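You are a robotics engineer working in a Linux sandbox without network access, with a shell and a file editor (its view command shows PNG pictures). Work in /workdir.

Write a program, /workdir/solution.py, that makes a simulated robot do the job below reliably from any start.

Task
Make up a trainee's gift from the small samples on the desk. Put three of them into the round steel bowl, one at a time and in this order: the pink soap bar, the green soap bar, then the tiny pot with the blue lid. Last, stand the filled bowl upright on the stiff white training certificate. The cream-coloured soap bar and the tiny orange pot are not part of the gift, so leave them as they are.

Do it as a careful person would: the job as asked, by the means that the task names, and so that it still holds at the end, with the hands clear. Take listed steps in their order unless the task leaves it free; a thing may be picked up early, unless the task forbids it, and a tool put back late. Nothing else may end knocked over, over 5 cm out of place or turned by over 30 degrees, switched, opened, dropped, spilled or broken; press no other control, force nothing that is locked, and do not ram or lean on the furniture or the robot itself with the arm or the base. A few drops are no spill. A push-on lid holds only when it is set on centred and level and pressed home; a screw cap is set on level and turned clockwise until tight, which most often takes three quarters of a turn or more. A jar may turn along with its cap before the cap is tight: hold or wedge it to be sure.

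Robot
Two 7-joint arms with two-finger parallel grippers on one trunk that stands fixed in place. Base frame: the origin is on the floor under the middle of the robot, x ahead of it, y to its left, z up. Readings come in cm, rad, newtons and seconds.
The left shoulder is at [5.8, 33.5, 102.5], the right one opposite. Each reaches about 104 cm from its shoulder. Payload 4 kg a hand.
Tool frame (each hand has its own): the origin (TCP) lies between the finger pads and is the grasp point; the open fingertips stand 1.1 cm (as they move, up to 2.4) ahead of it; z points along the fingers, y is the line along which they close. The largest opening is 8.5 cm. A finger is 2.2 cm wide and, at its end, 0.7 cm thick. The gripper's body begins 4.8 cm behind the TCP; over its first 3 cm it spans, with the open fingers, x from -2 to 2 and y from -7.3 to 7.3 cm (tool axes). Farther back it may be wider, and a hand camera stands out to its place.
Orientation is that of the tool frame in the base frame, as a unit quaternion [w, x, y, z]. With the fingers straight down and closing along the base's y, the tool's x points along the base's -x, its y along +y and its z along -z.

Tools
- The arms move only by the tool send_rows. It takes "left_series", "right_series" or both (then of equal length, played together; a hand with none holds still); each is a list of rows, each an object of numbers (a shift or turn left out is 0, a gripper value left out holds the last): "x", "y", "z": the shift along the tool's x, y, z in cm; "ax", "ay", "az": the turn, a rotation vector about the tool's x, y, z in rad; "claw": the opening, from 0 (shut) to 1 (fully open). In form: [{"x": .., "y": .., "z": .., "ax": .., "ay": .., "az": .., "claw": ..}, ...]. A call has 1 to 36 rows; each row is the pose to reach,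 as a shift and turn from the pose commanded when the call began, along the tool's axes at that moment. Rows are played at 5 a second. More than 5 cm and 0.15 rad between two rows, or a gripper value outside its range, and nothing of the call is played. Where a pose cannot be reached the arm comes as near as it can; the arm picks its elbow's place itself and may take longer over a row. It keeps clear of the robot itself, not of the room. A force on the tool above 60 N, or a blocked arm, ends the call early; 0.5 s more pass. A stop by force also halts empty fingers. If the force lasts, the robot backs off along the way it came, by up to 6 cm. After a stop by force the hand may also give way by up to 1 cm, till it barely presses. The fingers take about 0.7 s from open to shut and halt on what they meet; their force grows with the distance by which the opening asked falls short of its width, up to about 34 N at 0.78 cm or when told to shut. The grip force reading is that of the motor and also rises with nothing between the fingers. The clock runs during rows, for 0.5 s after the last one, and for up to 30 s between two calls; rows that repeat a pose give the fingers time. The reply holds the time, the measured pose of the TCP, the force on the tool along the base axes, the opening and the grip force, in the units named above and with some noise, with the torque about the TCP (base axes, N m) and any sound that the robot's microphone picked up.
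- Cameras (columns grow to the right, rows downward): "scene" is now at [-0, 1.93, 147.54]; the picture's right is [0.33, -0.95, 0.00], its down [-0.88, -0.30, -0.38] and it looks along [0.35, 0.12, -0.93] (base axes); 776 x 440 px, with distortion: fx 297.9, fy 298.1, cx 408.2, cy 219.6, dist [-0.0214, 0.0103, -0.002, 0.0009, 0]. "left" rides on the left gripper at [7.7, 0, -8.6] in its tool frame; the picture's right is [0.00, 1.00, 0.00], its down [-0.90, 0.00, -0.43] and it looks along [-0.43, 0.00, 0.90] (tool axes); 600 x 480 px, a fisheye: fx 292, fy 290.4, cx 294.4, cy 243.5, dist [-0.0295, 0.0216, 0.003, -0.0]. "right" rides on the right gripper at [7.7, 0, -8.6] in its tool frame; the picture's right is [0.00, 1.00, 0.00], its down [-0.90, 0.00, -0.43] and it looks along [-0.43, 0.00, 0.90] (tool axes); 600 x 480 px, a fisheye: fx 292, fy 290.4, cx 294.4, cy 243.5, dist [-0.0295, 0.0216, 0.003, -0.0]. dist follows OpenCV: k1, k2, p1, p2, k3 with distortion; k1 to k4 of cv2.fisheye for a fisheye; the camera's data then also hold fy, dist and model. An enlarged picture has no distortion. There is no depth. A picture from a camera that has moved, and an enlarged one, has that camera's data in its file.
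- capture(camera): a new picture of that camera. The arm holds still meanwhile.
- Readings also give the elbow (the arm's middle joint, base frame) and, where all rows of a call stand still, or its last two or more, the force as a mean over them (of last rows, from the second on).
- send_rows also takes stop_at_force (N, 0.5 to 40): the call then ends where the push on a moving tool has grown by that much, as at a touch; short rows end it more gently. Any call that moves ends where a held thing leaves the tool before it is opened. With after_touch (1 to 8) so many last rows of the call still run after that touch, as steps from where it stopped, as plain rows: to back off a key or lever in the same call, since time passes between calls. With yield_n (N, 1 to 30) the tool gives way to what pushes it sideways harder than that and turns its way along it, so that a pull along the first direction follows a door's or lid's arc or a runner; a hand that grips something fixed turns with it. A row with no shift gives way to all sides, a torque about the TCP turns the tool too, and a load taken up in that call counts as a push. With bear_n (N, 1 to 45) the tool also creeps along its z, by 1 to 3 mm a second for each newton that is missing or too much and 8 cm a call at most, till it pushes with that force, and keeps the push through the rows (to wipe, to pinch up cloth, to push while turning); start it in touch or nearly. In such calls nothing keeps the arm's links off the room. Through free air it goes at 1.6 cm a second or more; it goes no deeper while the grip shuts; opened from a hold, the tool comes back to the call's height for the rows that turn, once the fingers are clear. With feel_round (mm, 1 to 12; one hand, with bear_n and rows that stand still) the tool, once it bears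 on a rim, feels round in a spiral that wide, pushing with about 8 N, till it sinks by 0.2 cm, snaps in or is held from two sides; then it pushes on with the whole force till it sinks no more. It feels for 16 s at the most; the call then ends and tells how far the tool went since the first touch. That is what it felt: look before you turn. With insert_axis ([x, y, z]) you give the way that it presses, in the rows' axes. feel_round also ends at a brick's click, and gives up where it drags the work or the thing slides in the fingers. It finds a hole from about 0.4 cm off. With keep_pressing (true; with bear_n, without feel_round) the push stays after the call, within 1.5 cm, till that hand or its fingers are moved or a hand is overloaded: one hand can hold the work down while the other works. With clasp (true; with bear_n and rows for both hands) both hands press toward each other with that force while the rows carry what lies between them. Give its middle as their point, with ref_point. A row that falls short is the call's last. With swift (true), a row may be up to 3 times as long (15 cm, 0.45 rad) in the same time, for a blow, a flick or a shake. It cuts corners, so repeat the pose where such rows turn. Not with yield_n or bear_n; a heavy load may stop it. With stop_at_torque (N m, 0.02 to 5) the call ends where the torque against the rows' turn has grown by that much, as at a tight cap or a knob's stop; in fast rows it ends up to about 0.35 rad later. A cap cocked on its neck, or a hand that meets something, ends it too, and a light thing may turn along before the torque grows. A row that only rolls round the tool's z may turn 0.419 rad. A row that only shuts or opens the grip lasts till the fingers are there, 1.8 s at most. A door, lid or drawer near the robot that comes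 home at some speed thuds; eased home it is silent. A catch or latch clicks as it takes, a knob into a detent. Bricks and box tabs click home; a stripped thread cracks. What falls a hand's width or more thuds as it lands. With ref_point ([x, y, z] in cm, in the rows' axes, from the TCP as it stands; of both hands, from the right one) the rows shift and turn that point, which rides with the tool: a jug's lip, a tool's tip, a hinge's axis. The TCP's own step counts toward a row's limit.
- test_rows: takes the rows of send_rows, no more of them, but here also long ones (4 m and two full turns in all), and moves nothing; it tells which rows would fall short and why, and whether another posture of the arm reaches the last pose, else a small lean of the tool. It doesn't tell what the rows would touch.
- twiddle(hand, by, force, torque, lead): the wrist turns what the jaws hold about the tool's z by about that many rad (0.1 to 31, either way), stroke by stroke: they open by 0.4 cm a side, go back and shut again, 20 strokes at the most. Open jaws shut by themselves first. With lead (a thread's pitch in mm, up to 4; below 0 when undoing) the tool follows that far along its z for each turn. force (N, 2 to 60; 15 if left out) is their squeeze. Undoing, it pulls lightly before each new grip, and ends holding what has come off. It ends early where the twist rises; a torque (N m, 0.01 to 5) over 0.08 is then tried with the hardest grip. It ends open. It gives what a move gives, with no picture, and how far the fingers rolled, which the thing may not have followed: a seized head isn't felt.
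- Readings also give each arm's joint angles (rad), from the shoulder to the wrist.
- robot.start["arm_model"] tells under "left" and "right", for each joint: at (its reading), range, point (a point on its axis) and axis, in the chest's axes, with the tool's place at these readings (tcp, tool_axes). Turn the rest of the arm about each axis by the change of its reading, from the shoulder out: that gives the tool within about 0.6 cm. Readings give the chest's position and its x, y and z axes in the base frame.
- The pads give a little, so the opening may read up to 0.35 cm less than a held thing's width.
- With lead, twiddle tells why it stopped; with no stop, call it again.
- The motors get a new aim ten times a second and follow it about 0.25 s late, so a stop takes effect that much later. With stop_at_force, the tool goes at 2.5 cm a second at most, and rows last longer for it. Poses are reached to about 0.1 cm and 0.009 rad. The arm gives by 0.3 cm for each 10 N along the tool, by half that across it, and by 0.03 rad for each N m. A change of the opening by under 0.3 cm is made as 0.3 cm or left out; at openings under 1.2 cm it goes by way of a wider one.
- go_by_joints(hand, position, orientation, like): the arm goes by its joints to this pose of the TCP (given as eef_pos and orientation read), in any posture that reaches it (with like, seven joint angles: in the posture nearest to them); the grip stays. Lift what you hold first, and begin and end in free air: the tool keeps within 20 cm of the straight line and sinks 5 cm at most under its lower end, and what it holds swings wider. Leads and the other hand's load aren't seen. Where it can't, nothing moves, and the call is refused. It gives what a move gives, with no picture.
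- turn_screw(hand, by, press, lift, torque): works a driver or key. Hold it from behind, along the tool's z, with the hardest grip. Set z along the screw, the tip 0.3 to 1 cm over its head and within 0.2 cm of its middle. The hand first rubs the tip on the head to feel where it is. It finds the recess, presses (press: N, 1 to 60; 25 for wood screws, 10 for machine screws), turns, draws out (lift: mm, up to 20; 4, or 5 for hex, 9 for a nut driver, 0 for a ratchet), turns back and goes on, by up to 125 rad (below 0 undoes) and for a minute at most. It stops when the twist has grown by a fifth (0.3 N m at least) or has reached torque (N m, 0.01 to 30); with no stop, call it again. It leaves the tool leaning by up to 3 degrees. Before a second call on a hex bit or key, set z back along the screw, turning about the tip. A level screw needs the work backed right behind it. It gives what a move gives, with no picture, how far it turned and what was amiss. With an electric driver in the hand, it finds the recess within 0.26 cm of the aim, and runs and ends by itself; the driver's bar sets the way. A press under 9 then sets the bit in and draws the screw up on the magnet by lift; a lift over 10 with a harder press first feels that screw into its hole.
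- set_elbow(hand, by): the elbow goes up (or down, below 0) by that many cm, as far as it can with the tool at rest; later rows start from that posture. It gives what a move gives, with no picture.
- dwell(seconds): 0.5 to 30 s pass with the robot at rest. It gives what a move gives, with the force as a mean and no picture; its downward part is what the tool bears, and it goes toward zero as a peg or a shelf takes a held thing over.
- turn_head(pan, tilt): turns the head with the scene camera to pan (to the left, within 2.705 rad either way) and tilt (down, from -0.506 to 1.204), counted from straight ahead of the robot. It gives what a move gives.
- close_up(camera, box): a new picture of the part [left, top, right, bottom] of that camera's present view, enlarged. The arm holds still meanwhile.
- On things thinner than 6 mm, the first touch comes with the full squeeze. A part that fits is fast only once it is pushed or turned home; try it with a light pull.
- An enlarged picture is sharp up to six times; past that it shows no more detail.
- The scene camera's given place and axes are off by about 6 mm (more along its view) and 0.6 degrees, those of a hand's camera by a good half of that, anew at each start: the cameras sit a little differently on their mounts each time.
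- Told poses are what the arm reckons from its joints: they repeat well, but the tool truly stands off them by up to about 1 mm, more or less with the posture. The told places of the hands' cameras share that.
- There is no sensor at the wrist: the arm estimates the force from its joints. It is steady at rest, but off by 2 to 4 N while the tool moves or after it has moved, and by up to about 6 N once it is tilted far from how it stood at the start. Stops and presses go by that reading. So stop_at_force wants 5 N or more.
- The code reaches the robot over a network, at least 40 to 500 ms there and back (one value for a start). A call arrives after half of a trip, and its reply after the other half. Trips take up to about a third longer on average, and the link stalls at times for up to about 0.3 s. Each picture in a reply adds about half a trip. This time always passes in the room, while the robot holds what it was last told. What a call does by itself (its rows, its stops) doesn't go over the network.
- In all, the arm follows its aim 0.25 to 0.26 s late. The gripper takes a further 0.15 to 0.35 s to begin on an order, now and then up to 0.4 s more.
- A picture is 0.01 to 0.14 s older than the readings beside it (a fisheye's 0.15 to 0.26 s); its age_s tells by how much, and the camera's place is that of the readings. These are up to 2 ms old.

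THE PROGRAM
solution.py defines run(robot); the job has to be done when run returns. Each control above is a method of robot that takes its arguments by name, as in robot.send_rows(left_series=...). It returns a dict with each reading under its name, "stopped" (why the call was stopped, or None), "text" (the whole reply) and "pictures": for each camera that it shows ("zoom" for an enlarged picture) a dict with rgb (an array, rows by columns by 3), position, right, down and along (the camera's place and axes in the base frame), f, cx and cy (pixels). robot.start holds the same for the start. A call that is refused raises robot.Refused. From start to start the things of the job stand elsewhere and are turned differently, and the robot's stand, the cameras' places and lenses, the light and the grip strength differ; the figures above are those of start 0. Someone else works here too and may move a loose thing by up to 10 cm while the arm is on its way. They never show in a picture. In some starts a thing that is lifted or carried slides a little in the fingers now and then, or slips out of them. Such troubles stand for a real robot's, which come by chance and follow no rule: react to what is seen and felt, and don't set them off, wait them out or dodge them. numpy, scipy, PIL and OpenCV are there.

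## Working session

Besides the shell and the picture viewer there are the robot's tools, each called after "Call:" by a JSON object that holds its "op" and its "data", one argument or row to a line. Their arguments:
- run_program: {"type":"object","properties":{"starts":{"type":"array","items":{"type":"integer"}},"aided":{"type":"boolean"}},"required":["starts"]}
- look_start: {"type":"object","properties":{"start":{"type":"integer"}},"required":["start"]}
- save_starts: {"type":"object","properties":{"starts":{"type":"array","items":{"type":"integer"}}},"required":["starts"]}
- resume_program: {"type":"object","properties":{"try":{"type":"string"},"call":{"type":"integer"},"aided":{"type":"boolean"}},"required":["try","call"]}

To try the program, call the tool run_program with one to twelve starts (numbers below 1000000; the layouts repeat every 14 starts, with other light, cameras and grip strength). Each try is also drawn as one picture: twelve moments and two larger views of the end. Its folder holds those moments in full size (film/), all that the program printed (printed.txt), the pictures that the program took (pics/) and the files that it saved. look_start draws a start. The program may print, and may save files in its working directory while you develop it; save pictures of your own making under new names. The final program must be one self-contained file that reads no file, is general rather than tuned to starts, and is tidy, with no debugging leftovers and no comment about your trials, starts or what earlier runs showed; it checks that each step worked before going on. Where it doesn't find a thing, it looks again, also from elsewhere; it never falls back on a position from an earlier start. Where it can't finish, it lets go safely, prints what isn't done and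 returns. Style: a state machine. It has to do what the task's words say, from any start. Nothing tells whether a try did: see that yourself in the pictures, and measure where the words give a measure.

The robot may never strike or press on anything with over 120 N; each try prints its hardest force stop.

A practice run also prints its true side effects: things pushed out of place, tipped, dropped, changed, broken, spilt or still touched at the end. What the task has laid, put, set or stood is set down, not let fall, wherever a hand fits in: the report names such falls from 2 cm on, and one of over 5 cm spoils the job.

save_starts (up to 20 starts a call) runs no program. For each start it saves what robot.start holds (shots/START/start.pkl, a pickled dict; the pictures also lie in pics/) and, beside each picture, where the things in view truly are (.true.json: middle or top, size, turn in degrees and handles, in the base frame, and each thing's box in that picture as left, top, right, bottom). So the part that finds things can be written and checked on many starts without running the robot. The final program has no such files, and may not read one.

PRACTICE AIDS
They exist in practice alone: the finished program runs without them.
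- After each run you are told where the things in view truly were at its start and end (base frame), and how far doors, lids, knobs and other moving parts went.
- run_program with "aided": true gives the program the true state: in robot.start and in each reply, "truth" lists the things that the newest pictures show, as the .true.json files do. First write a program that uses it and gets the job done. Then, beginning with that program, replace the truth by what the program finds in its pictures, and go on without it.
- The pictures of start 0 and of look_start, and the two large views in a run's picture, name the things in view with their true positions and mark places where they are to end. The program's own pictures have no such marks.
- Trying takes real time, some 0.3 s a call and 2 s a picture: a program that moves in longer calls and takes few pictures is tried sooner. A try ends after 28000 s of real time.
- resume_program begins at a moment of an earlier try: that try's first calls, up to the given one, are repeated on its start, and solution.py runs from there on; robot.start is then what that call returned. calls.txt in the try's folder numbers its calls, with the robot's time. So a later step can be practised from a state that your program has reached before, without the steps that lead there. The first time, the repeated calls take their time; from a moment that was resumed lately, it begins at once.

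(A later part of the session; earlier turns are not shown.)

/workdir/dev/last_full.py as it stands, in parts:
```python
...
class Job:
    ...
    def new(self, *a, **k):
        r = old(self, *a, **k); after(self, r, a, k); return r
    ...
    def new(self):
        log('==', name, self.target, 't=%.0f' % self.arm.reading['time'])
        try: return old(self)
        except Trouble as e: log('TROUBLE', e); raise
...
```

Call:
{"op": "run_program", "data": {
  "starts": [2001,3013,4022,5037,6045,7056,8061,9074,10083,11096,12108,13115]
}}

```text
start 2001: the program ran to its end; ended at 174 s after 96 calls; force stops 0; side effects: none; picture: runs/026_start2001/film.png
truly, at the start (base frame, cm): unstamped soap bar middle [62.0, -0.9, 76.2], turned 9.0 degrees; steel wash bowl middle [56.3, 23.4, 78.8], turned -173.0 degrees; unstamped soap bar middle [73.0, 4.0, 76.2], turned 90.0 degrees; sample pot middle [73.0, 14.0, 76.4], turned 90.0 degrees; certificate holder middle [31.4, 6.8, 75.2], turned -94.0 degrees; toner box lid middle [34.2, -29.7, 87.2], turned to 4.6 degrees (shut 0.0, open 130.0); toner box middle [33.8, -29.8, 80.6], turned 92.0 degrees; new toner cartridge middle [33.8, -29.8, 79.4], turned 92.0 degrees; wrapping paper offcut middle [65.0, -21.2, 75.0], its own corners [[79.1, -31.1, 75.0], [80.8, -14.1, 75.0], [50.9, -11.3, 75.0], [49.3, -28.2, 75.0]], 100% lying open; green folder middle [41.2, 49.5, 75.5], its own corners [[48.9, 36.2, 75.3], [49.8, 62.2, 75.5], [33.4, 62.8, 75.5], [32.5, 36.8, 75.4]], 100% lying open
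truly, at the end (base frame, cm): unstamped soap bar middle [30.6, 10.4, 77.6], turned 6.0 degrees; steel wash bowl middle [31.0, 6.8, 79.3], turned -175.0 degrees; unstamped soap bar middle [30.6, 3.1, 77.6], turned 97.0 degrees; sample pot middle [36.4, 5.5, 77.8], turned 92.0 degrees; certificate holder middle [31.4, 6.7, 75.2], turned -94.0 degrees; toner box lid middle [34.2, -29.7, 87.2], turned to 4.6 degrees (shut 0.0, open 130.0); large white wrapping sheet middle [67.2, 25.5, 75.0], its own corners [[81.6, -13.0, 75.0], [88.6, 60.6, 75.0], [52.8, 64.1, 75.1], [45.7, -9.6, 75.0]], 100% lying open; toner box middle [33.8, -29.8, 80.6], turned 92.0 degrees; new toner cartridge middle [33.8, -29.8, 79.4], turned 92.0 degrees; sample pot middle [76.0, 26.0, 76.4], turned 90.0 degrees; unstamped soap bar middle [62.0, 44.0, 76.2], turned 90.0 degrees
truly, parts that move: toner box lid turns from 0 (shut) to 130 (open) degrees: 4.6 at the start, 4.6 to 4.6 on the way, 4.6 at the end
The gift is made up and stands on the certificate.

start 3013: the program ran to its end; ended at 181 s after 92 calls; force stops 0; side effects: none; picture: runs/026_start3013/film.png
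truly, at the start (base frame, cm): unstamped soap bar middle [61.9, -1.7, 76.2], turned 177.0 degrees; steel wash bowl middle [60.0, 30.0, 78.8], turned 90.0 degrees; unstamped soap bar middle [73.0, 9.0, 76.2], turned 90.0 degrees; sample pot middle [73.0, 19.0, 76.4], turned 90.0 degrees; certificate holder middle [37.3, 16.4, 75.3], turned -81.0 degrees; toner box lid middle [34.2, -24.8, 87.2], turned to 4.6 degrees (shut 0.0, open 130.0); toner box middle [33.8, -24.8, 80.6], turned 92.0 degrees; new toner cartridge middle [33.8, -24.8, 79.4], turned 92.0 degrees; green folder middle [41.2, 54.5, 75.5], its own corners [[48.9, 41.2, 75.3], [49.8, 67.2, 75.5], [33.5, 67.8, 75.5], [32.6, 41.8, 75.4]], 100% lying open; large white wrapping sheet middle [67.2, 30.5, 75.0], its own corners [[81.6, -8.1, 75.0], [88.7, 65.6, 75.0], [52.8, 69.1, 75.1], [45.7, -4.6, 75.0]], 100% lying open; unstamped soap bar middle [62.0, 49.0, 76.2], turned 90.0 degrees
truly, at the end (base frame, cm): unstamped soap bar middle [39.1, 20.7, 77.6], turned 163.0 degrees; steel wash bowl middle [38.0, 17.0, 79.3], turned 96.0 degrees; unstamped soap bar middle [38.8, 13.8, 77.6], turned 75.0 degrees; sample pot middle [44.0, 15.2, 77.8], turned 88.0 degrees; certificate holder middle [37.4, 16.4, 75.3], turned -81.0 degrees; toner box lid middle [34.2, -24.8, 87.2], turned to 4.6 degrees (shut 0.0, open 130.0); large white wrapping sheet middle [67.1, 30.4, 75.0], its own corners [[81.2, -8.3, 75.0], [88.8, 65.3, 75.0], [53.0, 69.0, 75.1], [45.4, -4.6, 75.0]], 100% lying open; toner box middle [33.8, -24.8, 80.6], turned 92.0 degrees; sample pot middle [75.9, 30.8, 76.4], turned 90.0 degrees; new toner cartridge middle [33.8, -24.8, 79.4], turned 92.0 degrees
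truly, parts that move: toner box lid turns from 0 (shut) to 130 (open) degrees: 4.6 at the start, 4.6 to 4.6 on the way, 4.6 at the end
The gift is made up and stands on the certificate.

start 4022: the program ran to its end; ended at 262 s after 125 calls; force stops 0; side effects: none; picture: runs/026_start4022/film.png
truly, at the start (base frame, cm): unstamped soap bar middle [52.9, -7.4, 76.2], turned -179.0 degrees; steel wash bowl middle [50.8, 25.0, 78.8], turned -98.0 degrees; unstamped soap bar middle [73.0, 4.0, 76.2], turned 90.0 degrees; sample pot middle [73.0, 14.0, 76.4], turned 90.0 degrees; certificate holder middle [38.0, 0.8, 75.2], turned -95.0 degrees; toner box lid middle [34.2, -29.8, 87.2], turned to 4.6 degrees (shut 0.0, open 130.0); wrapping paper offcut middle [65.0, -21.2, 75.0], its own corners [[79.1, -31.1, 75.0], [80.7, -14.2, 75.0], [50.9, -11.3, 75.0], [49.3, -28.2, 75.0]], 100% lying open; toner box middle [33.8, -29.8, 80.6], turned 92.0 degrees; new toner cartridge middle [33.8, -29.8, 79.4], turned 92.0 degrees; green folder middle [41.2, 49.5, 75.5], its own corners [[48.9, 36.2, 75.3], [49.8, 62.2, 75.5], [33.5, 62.8, 75.5], [32.6, 36.8, 75.4]], 100% lying open; unstamped soap bar middle [62.0, 44.0, 76.2], turned 90.0 degrees; red board folder middle [41.6, 54.5, 75.2], turned 87.0 degrees
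truly, at the end (base frame, cm): unstamped soap bar middle [37.2, 4.8, 77.6], turned -175.0 degrees; steel wash bowl middle [37.4, 0.9, 79.3], turned -103.0 degrees; unstamped soap bar middle [36.1, -2.5, 77.6], turned 94.0 degrees; sample pot middle [42.5, -0.3, 77.8], turned 89.0 degrees; certificate holder middle [37.9, 0.7, 75.2], turned -95.0 degrees; toner box lid middle [34.2, -29.8, 87.2], turned to 4.6 degrees (shut 0.0, open 130.0); large white wrapping sheet middle [67.2, 25.5, 75.0], its own corners [[81.6, -13.1, 75.0], [88.7, 60.6, 75.0], [52.8, 64.1, 75.1], [45.7, -9.6, 75.0]], 100% lying open; toner box middle [33.8, -29.8, 80.6], turned 92.0 degrees; new toner cartridge middle [33.8, -29.8, 79.4], turned 92.0 degrees; sample pot middle [76.0, 26.0, 76.4], turned 90.0 degrees; unstamped soap bar middle [62.0, 44.0, 76.2], turned 90.0 degrees
truly, parts that move: toner box lid turns from 0 (shut) to 130 (open) degrees: 4.6 at the start, 4.6 to 4.6 on the way, 4.6 at the end
carry_sample: the pink soap bar has slipped out of the fingers
carry_sample: the green soap bar has slipped out of the fingers
The gift is made up and stands on the certificate.

start 5037: the program ran to its end; ended at 378 s after 169 calls; force stops 0; side effects: none; picture: runs/026_start5037/film.png
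truly, at the start (base frame, cm): unstamped soap bar middle [63.1, 7.1, 76.2], turned -81.0 degrees; steel wash bowl middle [60.0, 30.0, 78.8], turned 90.0 degrees; unstamped soap bar middle [73.0, 9.0, 76.2], turned 90.0 degrees; sample pot middle [73.0, 19.0, 76.4], turned 90.0 degrees; certificate holder middle [34.7, 11.9, 75.3], turned -129.0 degrees; toner box lid middle [34.2, -24.8, 87.2], turned to 4.6 degrees (shut 0.0, open 130.0); large white wrapping sheet middle [67.2, 30.5, 75.0], its own corners [[81.6, -8.1, 75.0], [88.7, 65.6, 75.0], [52.8, 69.1, 75.1], [45.7, -4.6, 75.0]], 100% lying open; green folder middle [41.2, 54.5, 75.5], its own corners [[48.9, 41.2, 75.3], [49.8, 67.2, 75.5], [33.5, 67.8, 75.5], [32.6, 41.8, 75.4]], 100% lying open; unstamped soap bar middle [62.0, 49.0, 76.2], turned 90.0 degrees; toner box middle [33.8, -24.8, 80.6], turned 92.0 degrees; new toner cartridge middle [33.8, -24.8, 79.4], turned 92.0 degrees; red board folder middle [41.6, 59.5, 75.2], turned 87.0 degrees; sample pot middle [76.0, 31.0, 76.4], turned 90.0 degrees
truly, at the end (base frame, cm): unstamped soap bar middle [38.8, 12.0, 77.6], turned -85.0 degrees; steel wash bowl middle [35.2, 11.9, 79.3], turned 88.0 degrees; unstamped soap bar middle [31.8, 10.3, 77.6], turned -176.0 degrees; sample pot middle [32.8, 16.9, 77.8], turned -141.0 degrees; certificate holder middle [34.7, 11.8, 75.2], turned -129.0 degrees; toner box lid middle [34.2, -24.8, 87.2], turned to 4.6 degrees (shut 0.0, open 130.0); large white wrapping sheet middle [67.2, 30.5, 75.0], its own corners [[81.6, -8.1, 75.0], [88.7, 65.6, 75.0], [52.8, 69.0, 75.1], [45.7, -4.6, 75.0]], 100% lying open; toner box middle [33.8, -24.8, 80.6], turned 92.0 degrees; sample pot middle [76.0,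 31.0, 76.4], turned 90.0 degrees; new toner cartridge middle [33.8, -24.8, 79.4], turned 92.0 degrees
truly, parts that move: toner box lid turns from 0 (shut) to 130 (open) degrees: 4.6 at the start, 4.6 to 4.6 on the way, 4.6 at the end
carry_sample: the pink soap bar has slipped out of the fingers
carry_sample: the pink soap bar has slipped out of the fingers
carry_sample: the pink soap bar has slipped out of the fingers
carry_sample: the green soap bar has slipped out of the fingers
carry_bowl: the steel bowl has slipped out of the fingers
carry_bowl: the steel bowl has slipped out of the fingers
The gift is made up and stands on the certificate.

start 6045: the program ran to its end; ended at 204 s after 96 calls; force stops 0; side effects: none; picture: runs/026_start6045/film.png
truly, at the start (base frame, cm): unstamped soap bar middle [63.1, 7.1, 76.2], turned -81.0 degrees; steel wash bowl middle [60.0, 30.0, 78.8], turned 90.0 degrees; unstamped soap bar middle [73.0, 9.0, 76.2], turned 90.0 degrees; sample pot middle [73.0, 19.0, 76.4], turned 90.0 degrees; certificate holder middle [34.7, 11.9, 75.3], turned -129.0 degrees; toner box lid middle [34.2, -24.8, 87.2], turned to 4.6 degrees (shut 0.0, open 130.0); unstamped soap bar middle [62.0, 49.0, 76.2], turned 90.0 degrees; green folder middle [41.2, 54.5, 75.5], its own corners [[48.9, 41.2, 75.3], [49.8, 67.2, 75.5], [33.5, 67.8, 75.5], [32.6, 41.8, 75.4]], 100% lying open; toner box middle [33.8, -24.8, 80.6], turned 92.0 degrees; new toner cartridge middle [33.8, -24.8, 79.4], turned 92.0 degrees; red board folder middle [41.6, 59.5, 75.2], turned 87.0 degrees; large white wrapping sheet middle [67.2, 30.5, 75.0], its own corners [[81.6, -8.1, 75.0], [88.7, 65.6, 75.0], [52.8, 69.1, 75.1],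 [45.7, -4.6, 75.0]], 100% lying open; sample pot middle [76.0, 31.0, 76.4], turned 90.0 degrees; wrapping paper offcut middle [65.0, -16.2, 75.0], its own corners [[79.1, -26.1, 75.0], [80.7, -9.2, 75.0], [50.9, -6.3, 75.0], [49.3, -23.2, 75.0]], 100% lying open
truly, at the end (base frame, cm): unstamped soap bar middle [38.2, 13.8, 77.6], turned -63.0 degrees; steel wash bowl middle [34.8, 12.0, 79.3], turned 90.0 degrees; unstamped soap bar middle [31.1, 11.2, 77.6], turned 56.0 degrees; sample pot middle [35.3, 6.6, 77.8], turned 32.0 degrees; certificate holder middle [34.7, 11.9, 75.2], turned -128.0 degrees; toner box lid middle [34.2, -24.8, 87.2], turned to 4.6 degrees (shut 0.0, open 130.0); large white wrapping sheet middle [67.2, 30.5, 75.0], its own corners [[81.6, -8.1, 75.0], [88.7, 65.6, 75.0], [52.8, 69.0, 75.1], [45.7, -4.6, 75.0]], 100% lying open; toner box middle [33.8, -24.8, 80.6], turned 92.0 degrees; sample pot middle [76.0, 31.0, 76.4], turned 90.0 degrees; new toner cartridge middle [33.8, -24.8, 79.4], turned 92.0 degrees
truly, parts that move: toner box lid turns from 0 (shut) to 130 (open) degrees: 4.6 at the start, 4.6 to 4.6 on the way, 4.6 at the end
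The gift is made up and stands on the certificate.

start 7056: the program ran to its end; ended at 190 s after 96 calls; force stops 0; side effects: none; picture: runs/026_start7056/film.png
truly, at the start (base frame, cm): unstamped soap bar middle [60.0, -6.0, 76.2], turned 90.0 degrees; steel wash bowl middle [55.0, 25.0, 78.8], turned 90.0 degrees; unstamped soap bar middle [68.0, 4.0, 76.2], turned 90.0 degrees; sample pot middle [68.0, 14.0, 76.4], turned 90.0 degrees; certificate holder middle [30.8, 3.9, 75.2], turned 91.0 degrees; toner box lid middle [29.2, -29.8, 87.2], turned to 4.6 degrees (shut 0.0, open 130.0); large white wrapping sheet middle [62.2, 25.5, 75.0], its own corners [[76.6, -13.0, 75.0], [83.6, 60.6, 75.0], [47.8, 64.1, 75.1], [40.7, -9.6, 75.0]], 100% lying open; wrapping paper offcut middle [60.0, -21.2, 75.0], its own corners [[74.1, -31.1, 75.0], [75.8, -14.1, 75.0], [45.9, -11.3, 75.0], [44.3, -28.2, 75.0]], 100% lying open; unstamped soap bar middle [57.0, 44.0, 76.2], turned 90.0 degrees; toner box middle [28.8, -29.8, 80.6], turned 92.0 degrees; new toner cartridge middle [28.8, -29.8, 79.4], turned 92.0 degrees; sample pot middle [71.0, 26.0, 76.4], turned 90.0 degrees; green folder middle [36.2, 49.5, 75.5], its own corners [[43.9, 36.2, 75.3], [44.8, 62.2, 75.5], [28.4, 62.8, 75.5], [27.5, 36.8, 75.4]], 100% lying open; red board folder middle [36.6, 54.5, 75.2], turned 87.0 degrees
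truly, at the end (base frame, cm): unstamped soap bar middle [33.3, 1.4, 77.6], turned 57.0 degrees; steel wash bowl middle [30.2, 3.5, 79.3], turned 85.0 degrees; unstamped soap bar middle [26.6, 4.3, 77.6], turned 146.0 degrees; sample pot middle [31.4, 8.7, 77.8], turned -179.0 degrees; certificate holder middle [30.8, 3.8, 75.2], turned 91.0 degrees; toner box lid middle [29.2, -29.8, 87.2], turned to 4.6 degrees (shut 0.0, open 130.0); large white wrapping sheet middle [62.2, 25.5, 75.0], its own corners [[76.6, -13.0, 75.0], [83.6, 60.6, 75.0], [47.8, 64.1, 75.1], [40.7, -9.6, 75.0]], 100% lying open; sample pot middle [71.0, 26.0, 76.4], turned 90.0 degrees; toner box middle [28.8, -29.8, 80.6], turned 92.0 degrees; new toner cartridge middle [28.8, -29.8, 79.4], turned 92.0 degrees; unstamped soap bar middle [57.0, 44.0, 76.2], turned 90.0 degrees
truly, parts that move: toner box lid turns from 0 (shut) to 130 (open) degrees: 4.6 at the start, 4.6 to 4.6 on the way, 4.6 at the end
The gift is made up and stands on the certificate.

start 8061: the program ran to its end; ended at 274 s after 121 calls; force stops 0; side effects: none; picture: runs/026_start8061/film.png
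truly, at the start (base frame, cm): unstamped soap bar middle [63.1, 7.1, 76.2], turned -81.0 degrees; steel wash bowl middle [60.0, 30.0, 78.8], turned 90.0 degrees; unstamped soap bar middle [73.0, 9.0, 76.2], turned 90.0 degrees; sample pot middle [73.0, 19.0, 76.4], turned 90.0 degrees; certificate holder middle [34.7, 11.9, 75.3], turned -129.0 degrees; green folder middle [41.2, 54.5, 75.5], its own corners [[48.9, 41.2, 75.3], [49.8, 67.2, 75.5], [33.5, 67.8, 75.5], [32.6, 41.8, 75.4]], 100% lying open; unstamped soap bar middle [62.0, 49.0, 76.2], turned 90.0 degrees; toner box lid middle [34.2, -24.8, 87.2], turned to 4.6 degrees (shut 0.0, open 130.0); large white wrapping sheet middle [67.2, 30.5, 75.0], its own corners [[81.6, -8.1, 75.0], [88.7, 65.6, 75.0], [52.8, 69.1, 75.1], [45.7, -4.6, 75.0]], 100% lying open; red board folder middle [41.6, 59.5, 75.2], turned 87.0 degrees; sample pot middle [76.0, 31.0, 76.4], turned 90.0 degrees; toner box middle [33.8, -24.8, 80.6], turned 92.0 degrees; new toner cartridge middle [33.8, -24.8, 79.4], turned 92.0 degrees
truly, at the end (base frame, cm): unstamped soap bar middle [38.6, 13.5, 77.6], turned -63.0 degrees; steel wash bowl middle [34.9, 11.8, 79.3], turned 90.0 degrees; unstamped soap bar middle [31.4, 10.9, 77.6], turned 56.0 degrees; sample pot middle [35.4, 5.8, 77.8], turned 33.0 degrees; certificate holder middle [34.7, 11.8, 75.2], turned -129.0 degrees; toner box lid middle [34.2, -24.8, 87.2], turned to 4.6 degrees (shut 0.0, open 130.0); large white wrapping sheet middle [67.2, 30.5, 75.0], its own corners [[81.6, -8.1, 75.0], [88.7, 65.6, 75.0], [52.8, 69.1, 75.1], [45.7, -4.6, 75.0]], 100% lying open; toner box middle [33.8, -24.8, 80.6], turned 92.0 degrees; sample pot middle [76.0, 31.0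, 76.4], turned 90.0 degrees; new toner cartridge middle [33.8, -24.8, 79.4], turned 92.0 degrees
truly, parts that move: toner box lid turns from 0 (shut) to 130 (open) degrees: 4.6 at the start, 4.6 to 4.6 on the way, 4.6 at the end
carry_sample: the pink soap bar has slipped out of the fingers
carry_bowl: the steel bowl has slipped out of the fingers
The gift is made up and stands on the certificate.

start 9074: the program ran to its end; ended at 168 s after 88 calls; force stops 0; side effects: none; picture: runs/026_start9074/film.png
truly, at the start (base frame, cm): unstamped soap bar middle [56.6, 6.3, 76.2], turned 129.0 degrees; steel wash bowl middle [52.4, 28.1, 78.8], turned 86.0 degrees; unstamped soap bar middle [68.0, 9.0, 76.2], turned 90.0 degrees; sample pot middle [68.0, 19.0, 76.4], turned 90.0 degrees; certificate holder middle [32.8, 22.5, 75.2], turned -94.0 degrees; toner box lid middle [29.2, -24.8, 87.2], turned to 4.6 degrees (shut 0.0, open 130.0); wrapping paper offcut middle [60.0, -16.2, 75.0], its own corners [[74.1, -26.1, 75.0], [75.7, -9.2, 75.0], [45.9, -6.3, 75.0], [44.3, -23.2, 75.0]], 100% lying open; green folder middle [36.2, 54.5, 75.5], its own corners [[43.9, 41.2, 75.3], [44.8, 67.2, 75.5], [28.5, 67.8, 75.5], [27.6, 41.8, 75.4]], 100% lying open; unstamped soap bar middle [57.0, 49.0, 76.2], turned 90.0 degrees; toner box middle [28.8, -24.8, 80.6], turned 92.0 degrees; new toner cartridge middle [28.8, -24.8, 79.4], turned 92.0 degrees; red board folder middle [36.6, 59.5, 75.2], turned 87.0 degrees; large white wrapping sheet middle [62.2, 30.5, 75.0], its own corners [[76.6, -8.1, 75.0], [83.7, 65.6, 75.0], [47.8, 69.1, 75.1], [40.7, -4.6, 75.0]], 100% lying open
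truly, at the end (base frame, cm): unstamped soap bar middle [36.1, 25.6, 77.6], turned 140.0 degrees; steel wash bowl middle [33.7, 22.6, 79.3], turned 92.0 degrees; unstamped soap bar middle [32.2, 19.1, 77.6], turned -129.0 degrees; sample pot middle [38.6, 19.1, 77.8], turned 50.0 degrees; certificate holder middle [32.9, 22.4, 75.2], turned -94.0 degrees; toner box lid middle [29.2, -24.8, 87.2], turned to 4.6 degrees (shut 0.0, open 130.0); large white wrapping sheet middle [62.2, 30.5, 75.0], its own corners [[76.6, -8.0, 75.0], [83.7, 65.6, 75.0], [47.8, 69.1, 75.1], [40.7, -4.6, 75.0]], 100% lying open; sample pot middle [71.0, 31.0, 76.4], turned 90.0 degrees; toner box middle [28.8, -24.8, 80.6], turned 92.0 degrees; new toner cartridge middle [28.8, -24.8, 79.4], turned 92.0 degrees
truly, parts that move: toner box lid turns from 0 (shut) to 130 (open) degrees: 4.6 at the start, 4.6 to 4.6 on the way, 4.6 at the end
The gift is made up and stands on the certificate.

start 10083: the program ran to its end; ended at 207 s after 92 calls; force stops 0; side effects: none; picture: runs/026_start10083/film.png
truly, at the start (base frame, cm): unstamped soap bar middle [61.9, -1.7, 76.2], turned 177.0 degrees; steel wash bowl middle [60.0, 30.0, 78.8], turned 90.0 degrees; unstamped soap bar middle [73.0, 9.0, 76.2], turned 90.0 degrees; sample pot middle [73.0, 19.0, 76.4], turned 90.0 degrees; certificate holder middle [37.3, 16.4, 75.3], turned -81.0 degrees; toner box lid middle [34.2, -24.8, 87.2], turned to 4.6 degrees (shut 0.0, open 130.0); toner box middle [33.8, -24.8, 80.6], turned 92.0 degrees; new toner cartridge middle [33.8, -24.8, 79.4], turned 92.0 degrees
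truly, at the end (base frame, cm): unstamped soap bar middle [38.8, 19.6, 77.6], turned 152.0 degrees; steel wash bowl middle [36.8, 16.2, 79.3], turned 85.0 degrees; unstamped soap bar middle [36.5, 12.5, 77.6], turned 63.0 degrees; sample pot middle [42.5, 13.3, 77.8], turned 77.0 degrees; certificate holder middle [37.2, 16.4, 75.3], turned -81.0 degrees; toner box lid middle [34.2, -24.8, 87.2], turned to 4.6 degrees (shut 0.0, open 130.0); large white wrapping sheet middle [67.1, 30.4, 75.0], its own corners [[81.1, -8.3, 75.0], [88.8, 65.2, 75.0], [53.1, 69.0, 75.1], [45.3, -4.5, 75.0]], 100% lying open; toner box middle [33.8, -24.8, 80.6], turned 92.0 degrees; sample pot middle [75.9, 30.8, 76.4], turned 90.0 degrees; new toner cartridge middle [33.8, -24.8, 79.4], turned 92.0 degrees
truly, parts that move: toner box lid turns from 0 (shut) to 130 (open) degrees: 4.6 at the start, 4.6 to 4.6 on the way, 4.6 at the end
The gift is made up and stands on the certificate.

start 11096: the program ran to its end; ended at 182 s after 94 calls; force stops 0; side effects: none; picture: runs/026_start11096/film.png
truly, at the start (base frame, cm): unstamped soap bar middle [62.0, 1.5, 76.2], turned -20.0 degrees; steel wash bowl middle [60.0, 30.0, 78.8], turned 90.0 degrees; unstamped soap bar middle [73.0, 9.0, 76.2], turned 90.0 degrees; sample pot middle [73.0, 19.0, 76.4], turned 90.0 degrees; certificate holder middle [35.2, 13.8, 75.3], turned -172.0 degrees; toner box lid middle [34.2, -24.7, 87.2], turned to 4.6 degrees (shut 0.0, open 130.0); green folder middle [41.2, 54.5, 75.5], its own corners [[48.9, 41.2, 75.3], [49.8, 67.2, 75.5], [33.4, 67.8, 75.5], [32.5, 41.8, 75.4]], 100% lying open; large white wrapping sheet middle [67.2, 30.5, 75.0], its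 own corners [[81.6, -8.0, 75.0], [88.6, 65.6, 75.0], [52.8, 69.1, 75.1], [45.7, -4.6, 75.0]], 100% lying open; unstamped soap bar middle [62.0, 49.0, 76.2], turned 90.0 degrees; toner box middle [33.8, -24.8, 80.6], turned 92.0 degrees; new toner cartridge middle [33.8, -24.8, 79.4], turned 92.0 degrees; red board folder middle [41.6, 59.5, 75.2], turned 87.0 degrees; wrapping paper offcut middle [65.0, -16.2, 75.0], its own corners [[79.1, -26.1, 75.0], [80.7, -9.1, 75.0], [50.9, -6.3, 75.0], [49.3, -23.2, 75.0]], 100% lying open; sample pot middle [76.0, 31.0, 76.4], turned 90.0 degrees
truly, at the end (base frame, cm): unstamped soap bar middle [36.8, 17.6, 77.6], turned -19.0 degrees; steel wash bowl middle [35.6, 14.3, 79.3], turned 95.0 degrees; unstamped soap bar middle [33.5, 11.0, 77.6], turned 71.0 degrees; sample pot middle [38.8, 10.0, 77.8], turned 65.0 degrees; certificate holder middle [35.3, 13.7, 75.3], turned -172.0 degrees; toner box lid middle [34.2, -24.7, 87.2], turned to 4.6 degrees (shut 0.0, open 130.0); large white wrapping sheet middle [67.2, 30.5, 75.0], its own corners [[81.6, -8.0, 75.0], [88.6, 65.6, 75.0], [52.8, 69.1, 75.1], [45.8, -4.6, 75.0]], 100% lying open; toner box middle [33.8, -24.8, 80.6], turned 92.0 degrees; sample pot middle [76.0, 31.0, 76.4], turned 90.0 degrees; new toner cartridge middle [33.8, -24.8, 79.4], turned 92.0 degrees
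truly, parts that move: toner box lid turns from 0 (shut) to 130 (open) degrees: 4.6 at the start, 4.6 to 4.6 on the way, 4.6 at the end
The gift is made up and stands on the certificate.

start 12108: the program ran to its end; ended at 226 s after 95 calls; force stops 0; side effects: none; picture: runs/026_start12108/film.png
truly, at the start (base frame, cm): unstamped soap bar middle [54.6, -6.2, 76.2], turned -91.0 degrees; steel wash bowl middle [51.3, 16.0, 78.8], turned 92.0 degrees; unstamped soap bar middle [68.0, 4.0, 76.2], turned 90.0 degrees; sample pot middle [68.0, 14.0, 76.4], turned 90.0 degrees; certificate holder middle [30.2, 0.4, 75.2], turned 88.0 degrees; toner box lid middle [29.2, -29.8, 87.2], turned to 4.6 degrees (shut 0.0, open 130.0); large white wrapping sheet middle [62.2, 25.5, 75.0], its own corners [[76.6, -13.1, 75.0], [83.7, 60.6, 75.0], [47.8, 64.1, 75.1], [40.7, -9.6, 75.0]], 100% lying open; sample pot middle [71.0, 26.0, 76.4], turned 90.0 degrees; unstamped soap bar middle [57.0, 44.0, 76.2], turned 90.0 degrees; toner box middle [28.8, -29.8, 80.6], turned 92.0 degrees; new toner cartridge middle [28.8, -29.8, 79.4], turned 92.0 degrees; wrapping paper offcut middle [60.0, -21.2, 75.0], its own corners [[74.1, -31.1, 75.0], [75.7, -14.2, 75.0], [45.9, -11.3, 75.0], [44.3, -28.2, 75.0]], 100% lying open; green folder middle [36.2, 49.5, 75.5], its own corners [[43.9, 36.2, 75.3], [44.8, 62.2, 75.5], [28.5, 62.8, 75.5], [27.6, 36.8, 75.4]], 100% lying open
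truly, at the end (base frame, cm): unstamped soap bar middle [34.4, 1.4, 77.6], turned -77.0 degrees; steel wash bowl middle [30.7, 0.9, 79.3], turned 96.0 degrees; unstamped soap bar middle [27.7, -1.3, 77.6], turned -165.0 degrees; sample pot middle [29.9, 6.6, 77.8], turned -152.0 degrees; certificate holder middle [30.3, 0.3, 75.2], turned 88.0 degrees; toner box lid middle [29.2, -29.8, 87.2], turned to 4.6 degrees (shut 0.0, open 130.0); large white wrapping sheet middle [62.2, 25.5, 75.0], its own corners [[76.6, -13.1, 75.0], [83.7, 60.6, 75.0], [47.8, 64.1, 75.1], [40.7, -9.6, 75.0]], 100% lying open; sample pot middle [71.0, 26.0, 76.4], turned 90.0 degrees; toner box middle [28.8, -29.8, 80.6], turned 92.0 degrees; new toner cartridge middle [28.8, -29.8, 79.4], turned 92.0 degrees; unstamped soap bar middle [57.0, 44.0, 76.2], turned 90.0 degrees
truly, parts that move: toner box lid turns from 0 (shut) to 130 (open) degrees: 4.6 at the start, 4.6 to 4.6 on the way, 4.6 at the end
The gift is made up and stands on the certificate.

start 13115: the program ran to its end; ended at 178 s after 96 calls; force stops 0; side effects: none; picture: runs/026_start13115/film.png
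truly, at the start (base frame, cm): unstamped soap bar middle [63.1, 7.1, 76.2], turned -81.0 degrees; steel wash bowl middle [60.0, 30.0, 78.8], turned 90.0 degrees; unstamped soap bar middle [73.0, 9.0, 76.2], turned 90.0 degrees; sample pot middle [73.0, 19.0, 76.4], turned 90.0 degrees; certificate holder middle [34.7, 11.9, 75.3], turned -129.0 degrees; toner box lid middle [34.2, -24.7, 87.2], turned to 4.6 degrees (shut 0.0, open 130.0); toner box middle [33.8, -24.8, 80.6], turned 92.0 degrees; green folder middle [41.2, 54.5, 75.5], its own corners [[48.9, 41.2, 75.3], [49.8, 67.2, 75.5], [33.4, 67.8, 75.5], [32.5, 41.8, 75.4]], 100% lying open; new toner cartridge middle [33.8, -24.8, 79.4], turned 92.0 degrees; unstamped soap bar middle [62.0, 49.0, 76.2], turned 90.0 degrees; red board folder middle [41.6, 59.5, 75.2], turned 87.0 degrees; large white wrapping sheet middle [67.2, 30.5, 75.0], its own corners [[81.6, -8.0, 75.0], [88.6, 65.6, 75.0], [52.8, 69.1, 75.1], [45.7, -4.6, 75.0]], 100% lying open
truly, at the end (base frame, cm): unstamped soap bar middle [38.6, 13.9, 77.6], turned -62.0 degrees; steel wash bowl middle [35.1, 12.0, 79.3], turned 93.0 degrees; unstamped soap bar middle [31.7, 11.3, 77.6], turned 59.0 degrees; sample pot middle [35.8, 6.5, 77.8], turned 33.0 degrees; certificate holder middle [34.7, 11.9, 75.3], turned -129.0 degrees; toner box lid middle [34.2, -24.7, 87.2], turned to 4.6 degrees (shut 0.0, open 130.0); large white wrapping sheet middle [67.2, 30.5, 75.0], its own corners [[81.6, -8.0, 75.0], [88.6, 65.6, 75.0], [52.8, 69.1, 75.1], [45.7, -4.6, 75.0]], 100% lying open; toner box middle [33.8, -24.8, 80.6], turned 92.0 degrees; sample pot middle [76.0, 31.0, 76.4], turned 90.0 degrees; new toner cartridge middle [33.8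, -24.8, 79.4], turned 92.0 degrees
truly, parts that move: toner box lid turns from 0 (shut) to 130 (open) degrees: 4.6 at the start, 4.6 to 4.6 on the way, 4.6 at the end
The gift is made up and stands on the certificate.
```

```bash
cd /workdir/runs; cat > ../dev/ends.py <<'E'
import sys,glob
from PIL import Image, ImageDraw
D=sorted(glob.glob(f'/workdir/runs/{sys.argv[1]}_*'),key=lambda d:int(d.split('start')[-1]))
W=Image.new('RGB',(4*400,3*290))
for i,d in enumerate(D):
    im=Image.open(sorted(glob.glob(d+'/film/*.png'))[-1]).convert('RGB').crop((110,20,540,332)).resize((400,290),Image.LANCZOS)
    ImageDraw.Draw(im).text((4,4),d.split('start')[-1],fill=(255,0,0)); W.paste(im,(i%4*400,i//4*290))
W.save('/workdir/tmp_end_film.png')
E
python3 ../dev/ends.py 026; python3 - <<'E'
from PIL import Image, ImageDraw
import glob
F=sorted(glob.glob('026_start5037/pics/*_left.png'))[4:]
W=Image.new('RGB',(10*170,((len(F)+9)//10)*136))
for i,f in enumerate(F):
    im=Image.open(f).convert('RGB').resize((170,136),Image.LANCZOS); ImageDraw.Draw(im).text((2,2),f.split('/')[-1][:3],fill=(255,255,0))
    W.paste(im,(i%10*170,i//10*136))
W.save('/workdir/tmp_seq_a.png')
E
```

```text
(no output)
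```

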